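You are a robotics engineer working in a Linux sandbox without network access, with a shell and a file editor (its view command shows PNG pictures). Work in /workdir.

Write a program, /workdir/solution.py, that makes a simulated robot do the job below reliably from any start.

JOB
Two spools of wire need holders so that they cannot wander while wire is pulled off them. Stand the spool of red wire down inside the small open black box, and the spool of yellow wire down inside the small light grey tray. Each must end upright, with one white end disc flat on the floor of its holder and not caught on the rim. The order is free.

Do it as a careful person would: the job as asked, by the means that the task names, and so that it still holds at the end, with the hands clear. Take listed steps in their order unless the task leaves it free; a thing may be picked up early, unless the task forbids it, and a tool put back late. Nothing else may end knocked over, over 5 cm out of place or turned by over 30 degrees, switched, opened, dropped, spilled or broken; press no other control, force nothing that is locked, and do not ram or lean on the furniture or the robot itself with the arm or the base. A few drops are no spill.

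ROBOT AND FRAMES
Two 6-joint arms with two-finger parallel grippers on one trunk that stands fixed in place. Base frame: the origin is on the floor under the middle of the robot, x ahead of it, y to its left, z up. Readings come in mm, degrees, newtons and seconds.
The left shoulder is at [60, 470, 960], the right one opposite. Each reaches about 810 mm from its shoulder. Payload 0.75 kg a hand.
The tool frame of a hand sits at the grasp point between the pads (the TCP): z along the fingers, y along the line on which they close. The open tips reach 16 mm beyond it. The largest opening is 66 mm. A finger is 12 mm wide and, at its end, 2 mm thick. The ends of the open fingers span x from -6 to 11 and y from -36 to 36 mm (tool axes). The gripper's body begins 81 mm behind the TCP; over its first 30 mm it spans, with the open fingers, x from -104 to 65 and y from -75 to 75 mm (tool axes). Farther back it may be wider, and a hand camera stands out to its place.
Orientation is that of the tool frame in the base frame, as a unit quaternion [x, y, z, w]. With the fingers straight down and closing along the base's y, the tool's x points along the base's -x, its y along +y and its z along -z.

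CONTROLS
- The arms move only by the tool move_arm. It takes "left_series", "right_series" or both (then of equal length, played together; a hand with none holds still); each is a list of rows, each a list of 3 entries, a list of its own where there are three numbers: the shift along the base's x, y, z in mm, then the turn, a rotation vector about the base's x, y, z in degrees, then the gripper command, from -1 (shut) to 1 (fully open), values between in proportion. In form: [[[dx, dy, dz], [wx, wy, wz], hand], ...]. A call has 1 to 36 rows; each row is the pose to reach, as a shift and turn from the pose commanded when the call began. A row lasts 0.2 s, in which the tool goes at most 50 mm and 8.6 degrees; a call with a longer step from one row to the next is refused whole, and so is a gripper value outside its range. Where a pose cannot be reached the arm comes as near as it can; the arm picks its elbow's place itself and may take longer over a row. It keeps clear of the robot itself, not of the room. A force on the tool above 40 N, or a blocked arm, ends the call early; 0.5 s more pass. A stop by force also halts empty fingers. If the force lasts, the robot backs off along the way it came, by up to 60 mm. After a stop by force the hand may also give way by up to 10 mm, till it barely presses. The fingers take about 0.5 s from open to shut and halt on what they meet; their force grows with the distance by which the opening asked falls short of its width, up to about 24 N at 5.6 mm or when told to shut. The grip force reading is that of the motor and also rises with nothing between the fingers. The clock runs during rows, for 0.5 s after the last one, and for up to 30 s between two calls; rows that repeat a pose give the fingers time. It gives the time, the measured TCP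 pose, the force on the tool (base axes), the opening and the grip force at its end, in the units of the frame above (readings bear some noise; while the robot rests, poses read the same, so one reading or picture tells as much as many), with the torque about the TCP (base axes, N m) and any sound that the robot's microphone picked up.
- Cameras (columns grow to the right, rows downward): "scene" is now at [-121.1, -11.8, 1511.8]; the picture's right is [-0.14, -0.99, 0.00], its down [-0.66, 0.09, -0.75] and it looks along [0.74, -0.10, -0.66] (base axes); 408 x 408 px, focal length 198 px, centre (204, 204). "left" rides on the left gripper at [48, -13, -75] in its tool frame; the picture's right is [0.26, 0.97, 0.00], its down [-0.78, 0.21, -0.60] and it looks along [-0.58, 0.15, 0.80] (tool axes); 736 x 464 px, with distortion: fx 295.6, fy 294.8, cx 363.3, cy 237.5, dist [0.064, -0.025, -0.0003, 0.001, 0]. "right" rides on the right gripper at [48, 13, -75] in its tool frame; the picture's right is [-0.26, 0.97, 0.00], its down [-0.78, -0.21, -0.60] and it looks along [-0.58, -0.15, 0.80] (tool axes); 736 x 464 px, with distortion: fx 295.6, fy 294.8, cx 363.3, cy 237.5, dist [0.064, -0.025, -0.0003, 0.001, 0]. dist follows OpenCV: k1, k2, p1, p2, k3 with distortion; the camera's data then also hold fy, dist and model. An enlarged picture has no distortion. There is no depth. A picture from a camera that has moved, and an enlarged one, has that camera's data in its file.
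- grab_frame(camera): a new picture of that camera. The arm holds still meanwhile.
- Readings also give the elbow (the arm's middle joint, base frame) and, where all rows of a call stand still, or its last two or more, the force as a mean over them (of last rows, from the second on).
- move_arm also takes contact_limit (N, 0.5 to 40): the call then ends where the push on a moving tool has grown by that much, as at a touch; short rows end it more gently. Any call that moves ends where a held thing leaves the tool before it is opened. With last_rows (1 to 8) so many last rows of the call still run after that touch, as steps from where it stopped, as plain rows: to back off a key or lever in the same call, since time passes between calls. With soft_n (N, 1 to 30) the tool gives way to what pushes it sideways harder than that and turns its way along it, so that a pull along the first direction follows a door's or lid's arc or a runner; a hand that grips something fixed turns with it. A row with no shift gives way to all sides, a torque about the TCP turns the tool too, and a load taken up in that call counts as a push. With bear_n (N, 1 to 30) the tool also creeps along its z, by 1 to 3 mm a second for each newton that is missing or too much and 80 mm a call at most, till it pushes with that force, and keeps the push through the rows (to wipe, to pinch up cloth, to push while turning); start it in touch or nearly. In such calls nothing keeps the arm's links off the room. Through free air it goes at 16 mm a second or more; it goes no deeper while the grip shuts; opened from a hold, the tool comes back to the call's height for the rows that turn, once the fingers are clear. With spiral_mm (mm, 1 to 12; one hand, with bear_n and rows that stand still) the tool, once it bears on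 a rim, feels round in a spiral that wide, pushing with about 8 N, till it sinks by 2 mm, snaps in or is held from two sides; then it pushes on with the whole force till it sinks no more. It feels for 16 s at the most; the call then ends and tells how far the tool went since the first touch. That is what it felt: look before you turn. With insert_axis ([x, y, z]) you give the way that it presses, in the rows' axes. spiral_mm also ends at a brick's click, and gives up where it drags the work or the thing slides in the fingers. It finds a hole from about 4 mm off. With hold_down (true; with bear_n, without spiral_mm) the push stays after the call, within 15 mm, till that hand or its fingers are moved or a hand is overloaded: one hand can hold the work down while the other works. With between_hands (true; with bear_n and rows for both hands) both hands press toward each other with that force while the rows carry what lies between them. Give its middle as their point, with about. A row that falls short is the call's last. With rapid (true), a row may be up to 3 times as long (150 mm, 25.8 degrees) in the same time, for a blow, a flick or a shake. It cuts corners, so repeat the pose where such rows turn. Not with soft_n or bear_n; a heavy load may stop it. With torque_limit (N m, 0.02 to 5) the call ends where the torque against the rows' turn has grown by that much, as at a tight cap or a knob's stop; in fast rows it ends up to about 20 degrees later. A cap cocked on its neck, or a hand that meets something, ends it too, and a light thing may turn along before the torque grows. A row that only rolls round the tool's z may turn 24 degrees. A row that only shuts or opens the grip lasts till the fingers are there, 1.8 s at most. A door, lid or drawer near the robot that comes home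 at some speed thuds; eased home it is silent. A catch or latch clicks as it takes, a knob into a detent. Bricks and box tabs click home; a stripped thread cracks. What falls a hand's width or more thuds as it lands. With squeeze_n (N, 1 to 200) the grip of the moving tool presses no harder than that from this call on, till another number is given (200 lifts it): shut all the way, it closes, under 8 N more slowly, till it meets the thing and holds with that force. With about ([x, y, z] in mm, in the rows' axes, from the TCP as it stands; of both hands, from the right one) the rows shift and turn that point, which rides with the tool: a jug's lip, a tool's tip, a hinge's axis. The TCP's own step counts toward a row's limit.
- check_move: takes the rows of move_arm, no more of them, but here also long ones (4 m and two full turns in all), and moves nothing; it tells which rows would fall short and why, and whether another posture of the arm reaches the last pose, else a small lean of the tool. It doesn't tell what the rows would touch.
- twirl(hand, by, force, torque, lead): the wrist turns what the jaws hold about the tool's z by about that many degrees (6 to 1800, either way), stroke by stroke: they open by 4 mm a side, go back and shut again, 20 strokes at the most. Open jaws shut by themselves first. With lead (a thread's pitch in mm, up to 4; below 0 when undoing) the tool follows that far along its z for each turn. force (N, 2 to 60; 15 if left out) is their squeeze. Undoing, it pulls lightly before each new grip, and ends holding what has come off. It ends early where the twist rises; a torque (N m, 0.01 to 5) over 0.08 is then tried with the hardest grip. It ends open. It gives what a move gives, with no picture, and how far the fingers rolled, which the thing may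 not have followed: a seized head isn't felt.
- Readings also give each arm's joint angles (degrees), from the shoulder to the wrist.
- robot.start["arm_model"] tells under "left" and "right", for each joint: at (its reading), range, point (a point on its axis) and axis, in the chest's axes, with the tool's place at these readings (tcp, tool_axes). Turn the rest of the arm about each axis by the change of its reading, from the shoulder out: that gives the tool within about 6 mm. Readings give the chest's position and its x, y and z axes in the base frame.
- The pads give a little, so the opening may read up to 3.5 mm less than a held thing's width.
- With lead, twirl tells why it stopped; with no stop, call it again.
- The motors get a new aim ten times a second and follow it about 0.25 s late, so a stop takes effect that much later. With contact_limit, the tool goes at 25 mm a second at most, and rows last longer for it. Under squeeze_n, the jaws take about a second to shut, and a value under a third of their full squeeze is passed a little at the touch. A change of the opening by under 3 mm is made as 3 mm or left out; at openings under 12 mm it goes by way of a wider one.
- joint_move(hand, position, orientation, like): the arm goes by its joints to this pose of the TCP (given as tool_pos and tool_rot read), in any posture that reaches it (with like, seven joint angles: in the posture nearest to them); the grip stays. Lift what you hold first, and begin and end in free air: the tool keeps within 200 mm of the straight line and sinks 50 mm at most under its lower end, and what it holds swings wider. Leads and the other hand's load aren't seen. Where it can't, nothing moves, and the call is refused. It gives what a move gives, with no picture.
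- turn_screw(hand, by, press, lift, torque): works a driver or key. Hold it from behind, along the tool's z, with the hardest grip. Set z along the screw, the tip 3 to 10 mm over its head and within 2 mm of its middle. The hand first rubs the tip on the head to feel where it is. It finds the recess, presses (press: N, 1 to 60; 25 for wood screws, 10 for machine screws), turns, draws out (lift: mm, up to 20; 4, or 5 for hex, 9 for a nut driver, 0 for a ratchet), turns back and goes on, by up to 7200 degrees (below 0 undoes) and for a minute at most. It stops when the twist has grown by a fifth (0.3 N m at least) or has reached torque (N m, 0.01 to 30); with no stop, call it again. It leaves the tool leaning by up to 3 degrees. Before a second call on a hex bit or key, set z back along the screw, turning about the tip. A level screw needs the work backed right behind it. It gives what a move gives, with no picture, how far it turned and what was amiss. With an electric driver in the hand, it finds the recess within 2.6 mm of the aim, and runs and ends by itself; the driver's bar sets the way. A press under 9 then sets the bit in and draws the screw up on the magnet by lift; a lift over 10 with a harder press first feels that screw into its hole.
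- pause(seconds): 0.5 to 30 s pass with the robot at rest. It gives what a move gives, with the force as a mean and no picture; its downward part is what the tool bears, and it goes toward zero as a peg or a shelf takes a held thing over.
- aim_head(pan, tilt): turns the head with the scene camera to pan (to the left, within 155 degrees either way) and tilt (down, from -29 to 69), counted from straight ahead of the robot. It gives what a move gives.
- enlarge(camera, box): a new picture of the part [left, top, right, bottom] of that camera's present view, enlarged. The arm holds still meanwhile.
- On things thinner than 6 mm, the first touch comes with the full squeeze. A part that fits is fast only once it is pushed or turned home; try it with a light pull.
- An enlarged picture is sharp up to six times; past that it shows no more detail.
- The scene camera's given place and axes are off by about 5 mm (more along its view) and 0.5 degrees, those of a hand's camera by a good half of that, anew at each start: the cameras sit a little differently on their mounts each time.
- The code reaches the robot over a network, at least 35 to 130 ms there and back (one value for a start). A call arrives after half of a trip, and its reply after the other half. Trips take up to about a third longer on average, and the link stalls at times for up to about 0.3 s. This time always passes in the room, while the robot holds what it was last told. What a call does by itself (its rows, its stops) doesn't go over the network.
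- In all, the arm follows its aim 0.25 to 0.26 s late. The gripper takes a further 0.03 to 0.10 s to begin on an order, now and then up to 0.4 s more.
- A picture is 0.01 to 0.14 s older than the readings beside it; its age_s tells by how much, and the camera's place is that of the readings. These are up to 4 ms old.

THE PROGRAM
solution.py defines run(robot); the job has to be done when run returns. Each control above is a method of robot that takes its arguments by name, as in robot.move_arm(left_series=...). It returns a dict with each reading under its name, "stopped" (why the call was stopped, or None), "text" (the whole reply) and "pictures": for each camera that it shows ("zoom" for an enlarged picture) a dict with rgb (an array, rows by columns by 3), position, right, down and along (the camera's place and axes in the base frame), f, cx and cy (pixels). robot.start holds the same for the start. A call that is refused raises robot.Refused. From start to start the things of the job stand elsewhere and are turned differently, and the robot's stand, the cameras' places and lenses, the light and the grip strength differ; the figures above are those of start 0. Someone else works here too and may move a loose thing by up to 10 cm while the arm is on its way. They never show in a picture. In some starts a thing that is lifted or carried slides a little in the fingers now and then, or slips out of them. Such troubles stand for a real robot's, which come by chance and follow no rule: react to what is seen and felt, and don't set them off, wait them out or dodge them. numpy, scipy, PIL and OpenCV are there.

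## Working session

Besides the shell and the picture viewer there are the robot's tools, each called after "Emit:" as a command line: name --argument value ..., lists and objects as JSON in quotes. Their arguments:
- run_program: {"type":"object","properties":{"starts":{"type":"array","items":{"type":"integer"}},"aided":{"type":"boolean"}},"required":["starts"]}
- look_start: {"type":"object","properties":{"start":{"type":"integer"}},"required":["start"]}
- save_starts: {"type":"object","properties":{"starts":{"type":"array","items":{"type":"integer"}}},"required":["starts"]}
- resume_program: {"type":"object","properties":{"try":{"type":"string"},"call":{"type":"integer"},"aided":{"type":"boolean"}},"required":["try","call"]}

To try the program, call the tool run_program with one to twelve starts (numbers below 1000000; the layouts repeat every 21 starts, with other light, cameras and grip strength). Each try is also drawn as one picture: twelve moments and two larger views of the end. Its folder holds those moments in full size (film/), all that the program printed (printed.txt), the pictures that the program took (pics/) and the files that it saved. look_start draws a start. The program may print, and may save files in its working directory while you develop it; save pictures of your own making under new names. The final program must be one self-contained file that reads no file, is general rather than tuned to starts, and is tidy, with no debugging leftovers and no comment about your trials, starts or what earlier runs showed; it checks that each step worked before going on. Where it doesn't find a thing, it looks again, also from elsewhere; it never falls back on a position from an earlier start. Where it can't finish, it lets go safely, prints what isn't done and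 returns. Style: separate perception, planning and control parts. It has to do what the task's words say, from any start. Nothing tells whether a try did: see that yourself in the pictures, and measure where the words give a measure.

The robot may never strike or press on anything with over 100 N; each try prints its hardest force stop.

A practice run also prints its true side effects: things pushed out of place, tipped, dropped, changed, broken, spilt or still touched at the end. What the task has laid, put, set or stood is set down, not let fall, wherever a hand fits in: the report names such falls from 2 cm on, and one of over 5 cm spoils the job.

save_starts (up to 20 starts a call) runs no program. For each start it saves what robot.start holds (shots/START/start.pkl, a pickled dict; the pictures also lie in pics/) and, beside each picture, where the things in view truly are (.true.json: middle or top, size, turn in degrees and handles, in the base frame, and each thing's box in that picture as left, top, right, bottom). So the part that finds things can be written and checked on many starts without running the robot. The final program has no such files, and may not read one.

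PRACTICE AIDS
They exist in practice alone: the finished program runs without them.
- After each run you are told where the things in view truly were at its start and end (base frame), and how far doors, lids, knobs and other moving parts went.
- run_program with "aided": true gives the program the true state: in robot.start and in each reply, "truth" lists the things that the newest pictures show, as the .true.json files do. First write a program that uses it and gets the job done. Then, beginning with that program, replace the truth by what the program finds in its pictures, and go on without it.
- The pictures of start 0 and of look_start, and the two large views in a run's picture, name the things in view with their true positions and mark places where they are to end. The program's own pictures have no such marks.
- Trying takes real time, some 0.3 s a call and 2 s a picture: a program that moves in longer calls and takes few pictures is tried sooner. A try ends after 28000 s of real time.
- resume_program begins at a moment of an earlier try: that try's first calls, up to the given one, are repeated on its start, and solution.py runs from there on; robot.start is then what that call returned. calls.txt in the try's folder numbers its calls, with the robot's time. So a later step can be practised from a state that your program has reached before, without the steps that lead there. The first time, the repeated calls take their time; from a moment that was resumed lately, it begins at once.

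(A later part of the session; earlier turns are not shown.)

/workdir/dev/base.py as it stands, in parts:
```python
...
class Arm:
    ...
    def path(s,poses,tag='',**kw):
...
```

View /tmp/long.png

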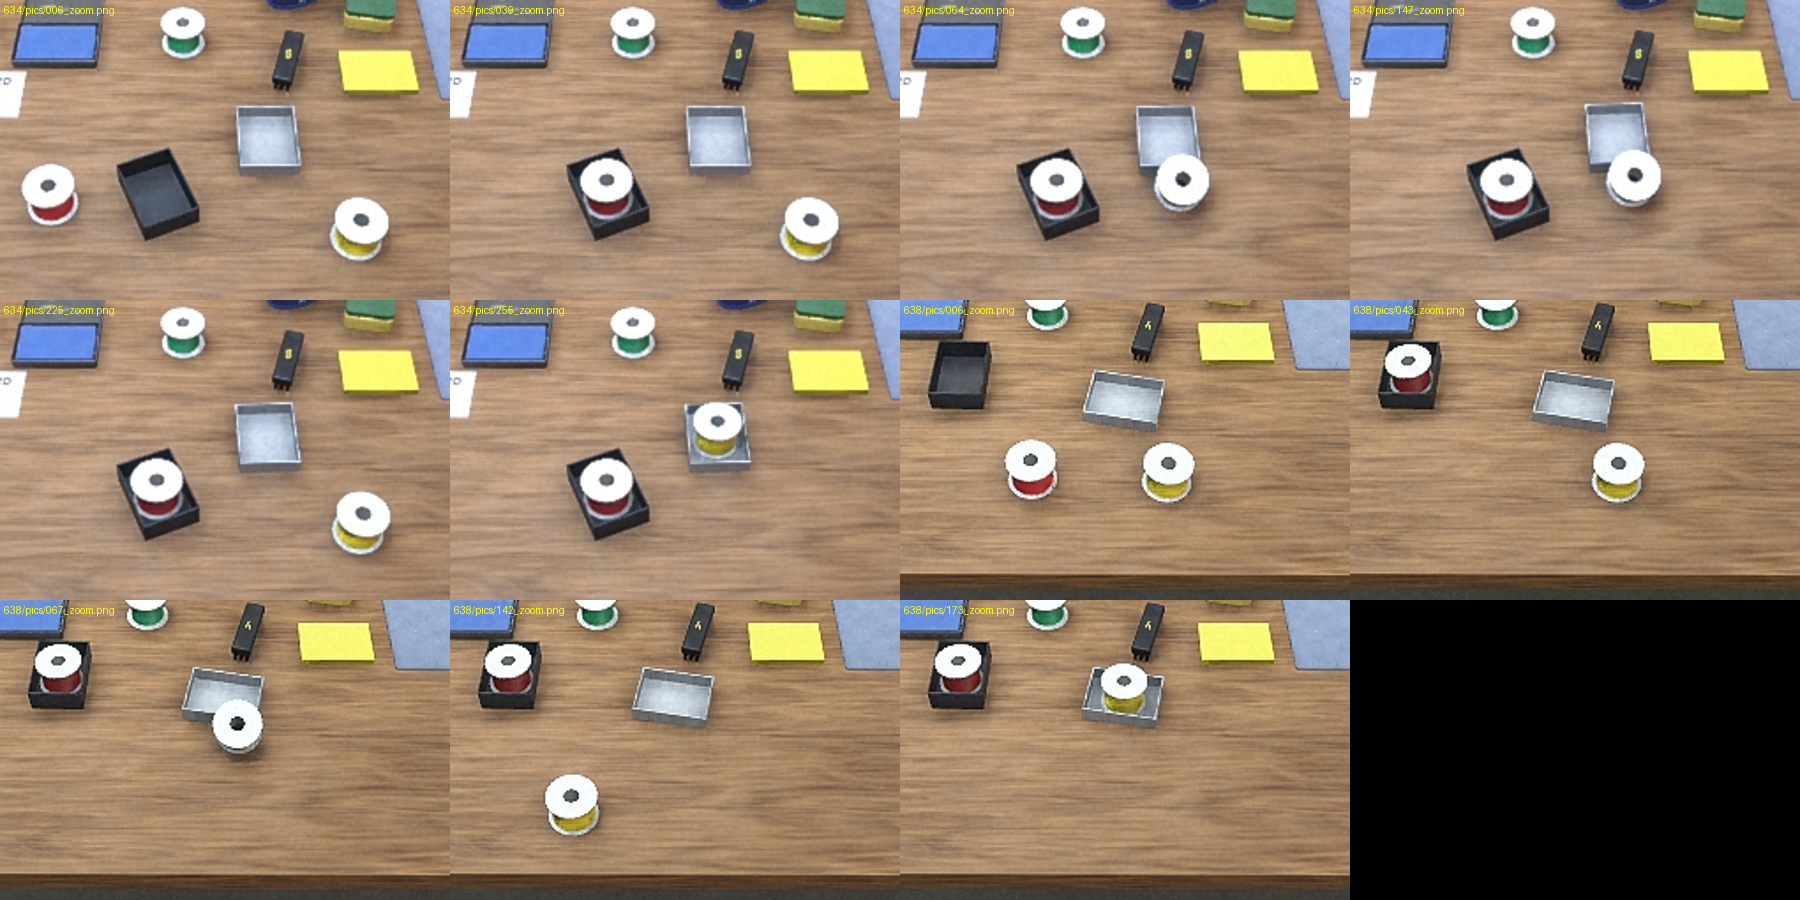

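```bash
cd /workdir && wc -l solution.py && md5sum solution.py && ls dev dev/v7 | head -80 && ls -d runs/03[01]_* && ls runs/$(ls runs | grep '^031_' | head -1)
```

```text
1472 solution.py
7685b0394f6854ebc40764c7dff6dab4  solution.py
dev:
__pycache__
an1.py
an2.py
an3.py
an4.py
an5.py
base.py
build.py
devtrace.py
ed.py
fin.py
fr008.pkl
harness.py
hold
kin.py
lg.sh
mont.py
ovm.py
part0.py
part1.py
part2.py
part3.py
part4.py
rec.sh
replay.py
scen.json
seq008.pkl
slips.py
spool
summ.py
t1.py
t10.py
t11.py
t12.py
t13.py
t14.py
t15.py
t16.py
t17.py
t18.py
t19.py
t2.py
t20.py
t21.py
t22.py
t23.py
t24.py
t25.py
t26.py
t27.py
t28.py
t29.py
t3.py
t30.py
t31.py
t32.py
t33.py
t34.py
t35.py
t36.py
t37.py
t38.py
t39.py
t4.py
t40.py
t41.py
t42.py
t43.py
t44.py
t45.py
t46.py
t47.py
t5.py
t6.py
t7.py
t8.py
t9.py
v1
v2
runs/030_start630
runs/030_start631
runs/030_start632
runs/030_start633
runs/030_start634
runs/030_start635
runs/030_start636
runs/030_start637
runs/030_start638
runs/030_start639
runs/030_start640
runs/031_start641
runs/031_start642
runs/031_start643
runs/031_start644
runs/031_start645
runs/031_start646
runs/031_start647
runs/031_start648
runs/031_start649
runs/031_start650
calls.txt
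film
film.png
pics
printed.txt
solution.py
```

```bash
cd /workdir && python3 -m py_compile solution.py && grep -nE "open\(|pickle|np\.load|imread|imwrite|truth|\.save|TODO|debug|trial|start [0-9]" solution.py; echo "---"; sed -n 1,140p solution.py
```

```text
---
"""Stand the red wire spool in the black box and the yellow one in the grey tray.

The head camera finds the things; the hand camera then measures the spool and its
holder against models of their shapes and steers the hand in small steps.
Lengths are in mm and angles in degrees, in the robot's base frame unless noted.
"""
from dataclasses import dataclass

import cv2
import numpy as np
from scipy.spatial.transform import Rotation

UP = np.array([0.0, 0.0, 1.0])
BENCH_Z = 760.0
WORK_AREA = ((150.0, 720.0), (-600.0, 600.0))


# =============================================================================
# Geometry
# =============================================================================

def turn(vector):
    """Rotation matrix of a rotation vector."""
    return Rotation.from_rotvec(vector, degrees=True).as_matrix()


def turn_vector(matrix):
    """Rotation vector of a rotation matrix."""
    return Rotation.from_matrix(matrix).as_rotvec(degrees=True)


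def turn_onto(a, b):
    """Smallest rotation that takes the unit vector a onto the unit vector b."""
    axis = np.cross(a, b)
    sine = np.linalg.norm(axis)
    return turn(axis / max(sine, 1e-12) * np.degrees(np.arctan2(sine, a @ b)))


def swing(axis, a, b):
    """Angle by which a must turn about the unit axis to point as b does."""
    return float(np.degrees(np.arctan2(axis @ np.cross(a, b), a @ b - (a @ axis) * (b @ axis))))


def unit(vectors):
    return vectors / np.maximum(np.linalg.norm(vectors, axis=-1, keepdims=True), 1e-9)


def heading(vector):
    return float(np.degrees(np.arctan2(vector[1], vector[0])))


def wrap(angle, period=360.0):
    return (angle + period / 2) % period - period / 2


def ring(count, radius=1.0, z=0.0):
    """Points on a level circle about the origin."""
    angles = np.linspace(0, 2 * np.pi, count, endpoint=False)
    return np.stack([radius * np.cos(angles), radius * np.sin(angles), np.full(count, z)], axis=1)


def grid(*axes):
    return np.stack(np.meshgrid(*axes, indexing="ij"), axis=-1).reshape(-1, len(axes))


def square(half, step, heights=(0.0,)):
    """Shifts that cover a level square."""
    steps = np.arange(-half, half + step / 2, step)
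    return grid(steps, steps, heights)


def ramp(value, zero, one):
    return np.clip((value - zero) / (one - zero), 0.0, 1.0)


@dataclass
class Pose:
    rot: np.ndarray
    pos: np.ndarray

    @staticmethod
    def level(pos, yaw=0.0):
        return Pose(turn(UP * yaw), np.array(pos, float))

    def __matmul__(self, other):
        return Pose(self.rot @ other.rot, self.apply(other.pos))

    def apply(self, points):
        return np.asarray(points) @ self.rot.T + self.pos

    def local(self, points):
        return (np.asarray(points) - self.pos) @ self.rot

    def inverse(self):
        return Pose(self.rot.T, -self.pos @ self.rot)

    def shifted(self, shift):
        return Pose(self.rot, self.pos + shift)

    def spun(self, angle):
        """This pose turned about its own z."""
        return Pose(self.rot @ turn(UP * angle), self.pos)

    def flipped(self):
        return Pose(self.rot * [1, -1, -1], self.pos)

    def stepped(self, step):
        """This pose after a shift (step[:3]) and a turn about its own origin (step[3:])."""
        return Pose(turn(step[3:]) @ self.rot, self.pos + step[:3])

    def step_to(self, other):
        return np.r_[other.pos - self.pos, turn_vector(other.rot @ self.rot.T)]

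    @property
    def axis(self):
        return self.rot[:, 2]

    @property
    def yaw(self):
        return heading(self.rot[:, 0])

    @property
    def tilt(self):
        return float(np.degrees(np.arccos(np.clip(self.axis[2], -1, 1))))


# =============================================================================
# Perception
# =============================================================================

RED = np.array([1.0, 0.0, 0.0])
BLUE = np.array([0.0, 0.0, 1.0])
GREY = np.ones(3) / 3
WARMTH = RED - BLUE

# How far a thing's shift and turn may be expected to differ from what is assumed.
STANDING = [20.0, 20.0, 0.01, 0.01, 0.01, 20.0]
AT_KNOWN_HEIGHT = [20.0, 20.0, 0.01, 15.0, 15.0, 15.0]
```

```bash
cd /workdir && md5sum solution.py runs/030_start630/solution.py runs/031_start650/solution.py && python3 - <<'E'
import glob, cv2, numpy as np, os
tiles=[]
for d in sorted(glob.glob('runs/03[01]_*')):
    z=sorted(glob.glob(d+'/film/*'))
    print(d, len(z), os.path.basename(z[-1]), len(glob.glob(d+'/pics/*zoom*.png')))
E
tail -n 12 runs/031_start647/printed.txt; tail -n 12 runs/030_start634/printed.txt
```

```text
7685b0394f6854ebc40764c7dff6dab4  solution.py
7685b0394f6854ebc40764c7dff6dab4  runs/030_start630/solution.py
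7685b0394f6854ebc40764c7dff6dab4  runs/031_start650/solution.py
runs/030_start630 12 11_98s.png 9
runs/030_start631 12 11_148s.png 15
runs/030_start632 12 11_96s.png 9
runs/030_start633 12 11_94s.png 9
runs/030_start634 12 11_353s.png 92
runs/030_start635 12 11_118s.png 12
runs/030_start636 12 11_124s.png 12
runs/030_start637 12 11_135s.png 12
runs/030_start638 12 11_213s.png 52
runs/030_start639 12 11_96s.png 9
runs/030_start640 12 11_154s.png 15
runs/031_start641 12 11_121s.png 12
runs/031_start642 12 11_142s.png 15
runs/031_start643 12 11_101s.png 9
runs/031_start644 12 11_99s.png 9
runs/031_start645 12 11_96s.png 9
runs/031_start646 12 11_154s.png 15
runs/031_start647 12 11_316s.png 27
runs/031_start648 12 11_119s.png 12
runs/031_start649 12 11_114s.png 9
runs/031_start650 12 11_98s.png 9
red spool: stopped in row 6 (left hand): the held thing left the tool; the commanded pose is now the measured one
yellow spool: stopped in row 8 (right hand): the held thing left the tool; the commanded pose is now the measured one
red spool: the spool is not to be seen where it was
yellow spool: stopped in row 6 (right hand): the held thing left the tool; the commanded pose is now the measured one
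red spool: stopped in row 15 (left hand): the held thing left the tool; the commanded pose is now the measured one
red spool in the black box: done
yellow spool in the grey tray: done
yellow spool: stopped in row 13 (right hand): the held thing left the tool; the commanded pose is now the measured one
yellow spool: stopped in row 5 (right hand): the held thing left the tool; the commanded pose is now the measured one
red spool in the black box: done
yellow spool in the grey tray: done
```

```bash
cd /workdir && python3 - <<'E'
import glob, cv2, numpy as np, os
tiles=[]
for d in sorted(glob.glob('runs/03[01]_*')):
    z=sorted(glob.glob(d+'/pics/*zoom*.png'))[-2:]
    ims=[cv2.resize(cv2.imread(p),(220,220)) for p in z]
    t=np.hstack(ims)
    cv2.putText(t,d[-3:],(4,18),cv2.FONT_HERSHEY_SIMPLEX,0.6,(0,255,0),2)
    tiles.append(t)
while len(tiles)%4: tiles.append(np.zeros_like(tiles[0]))
rows=[np.hstack(tiles[i:i+4]) for i in range(0,len(tiles),4)]
cv2.imwrite('dev/final_ends.png',np.vstack(rows))
E
```

```text
(no output)
```

View /workdir/dev/final_ends.png

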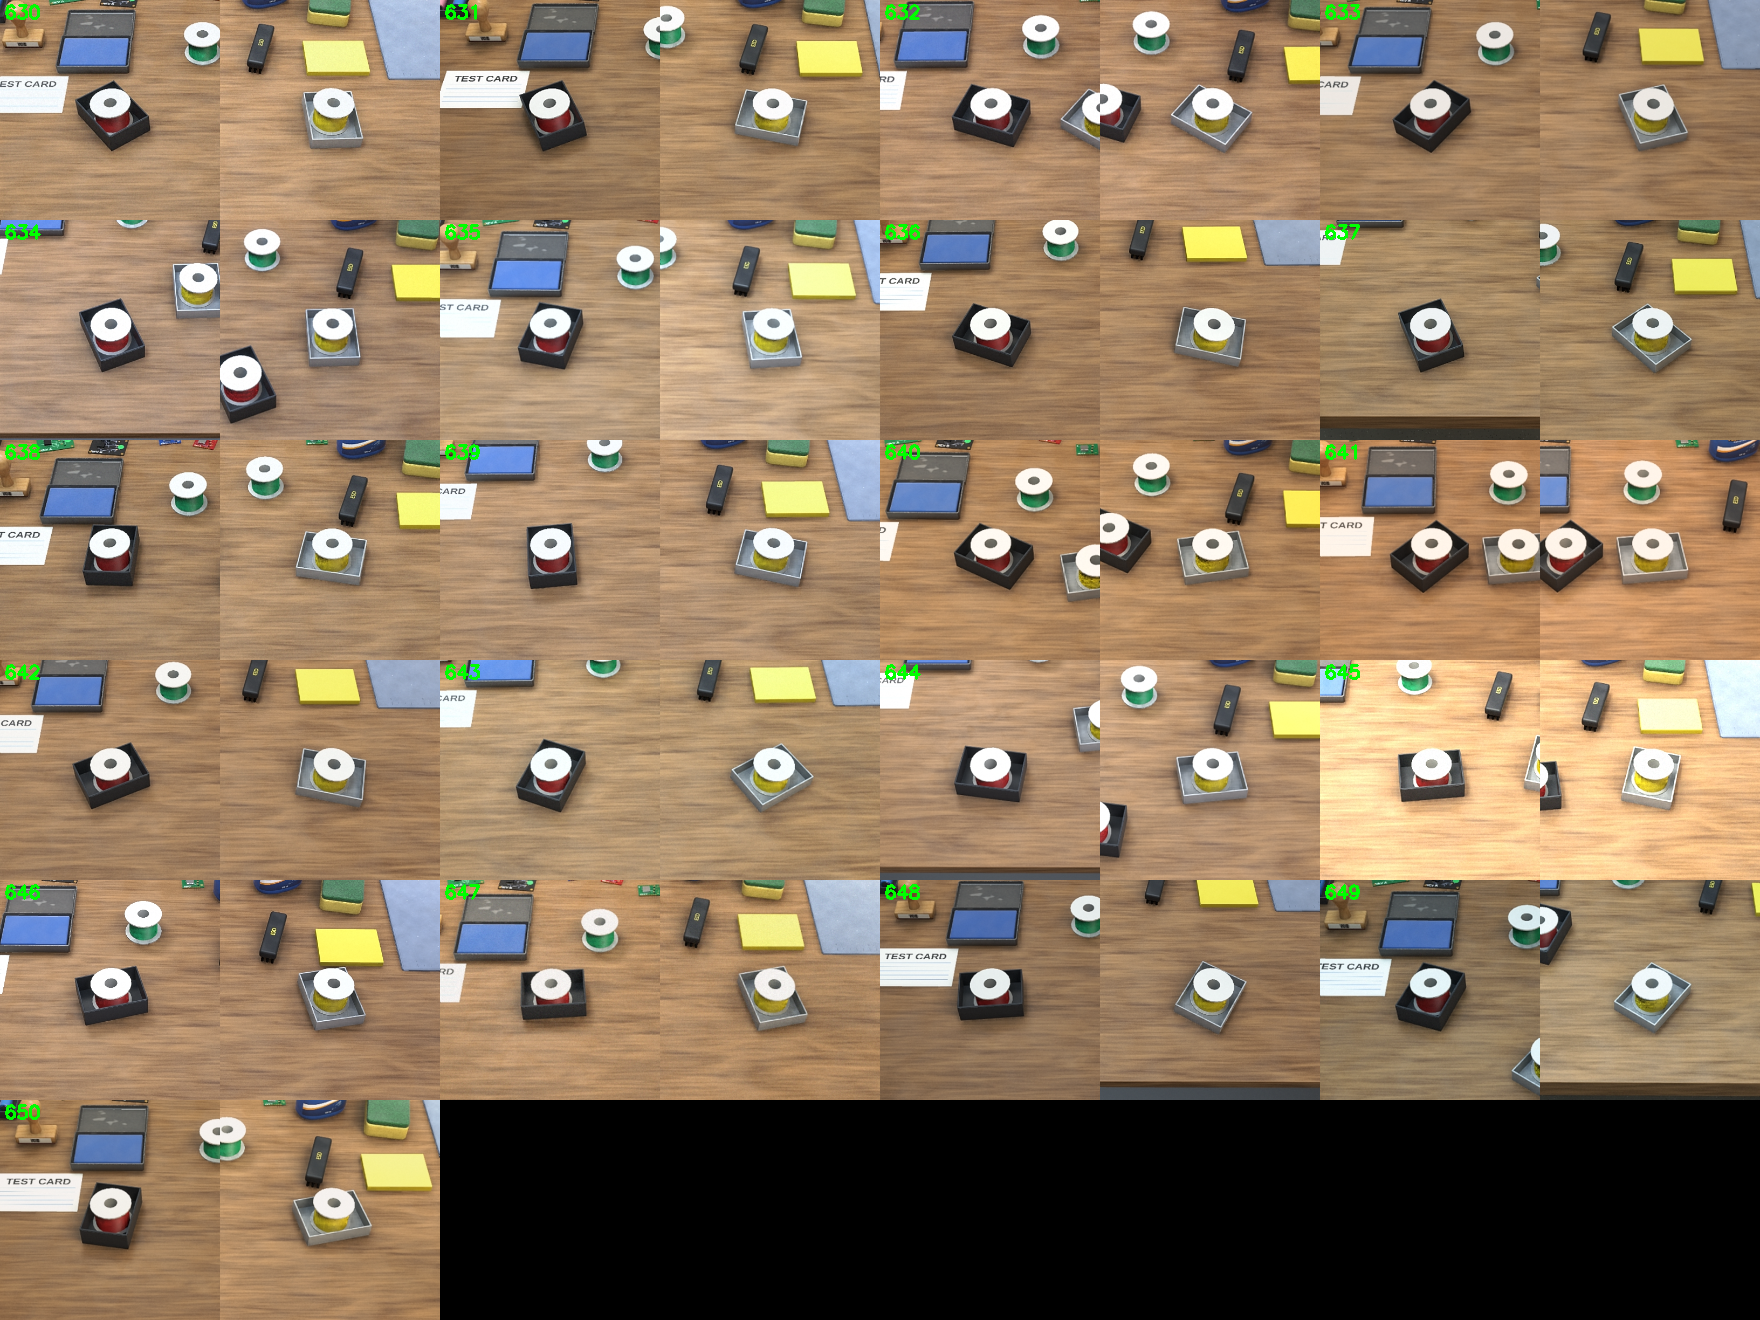

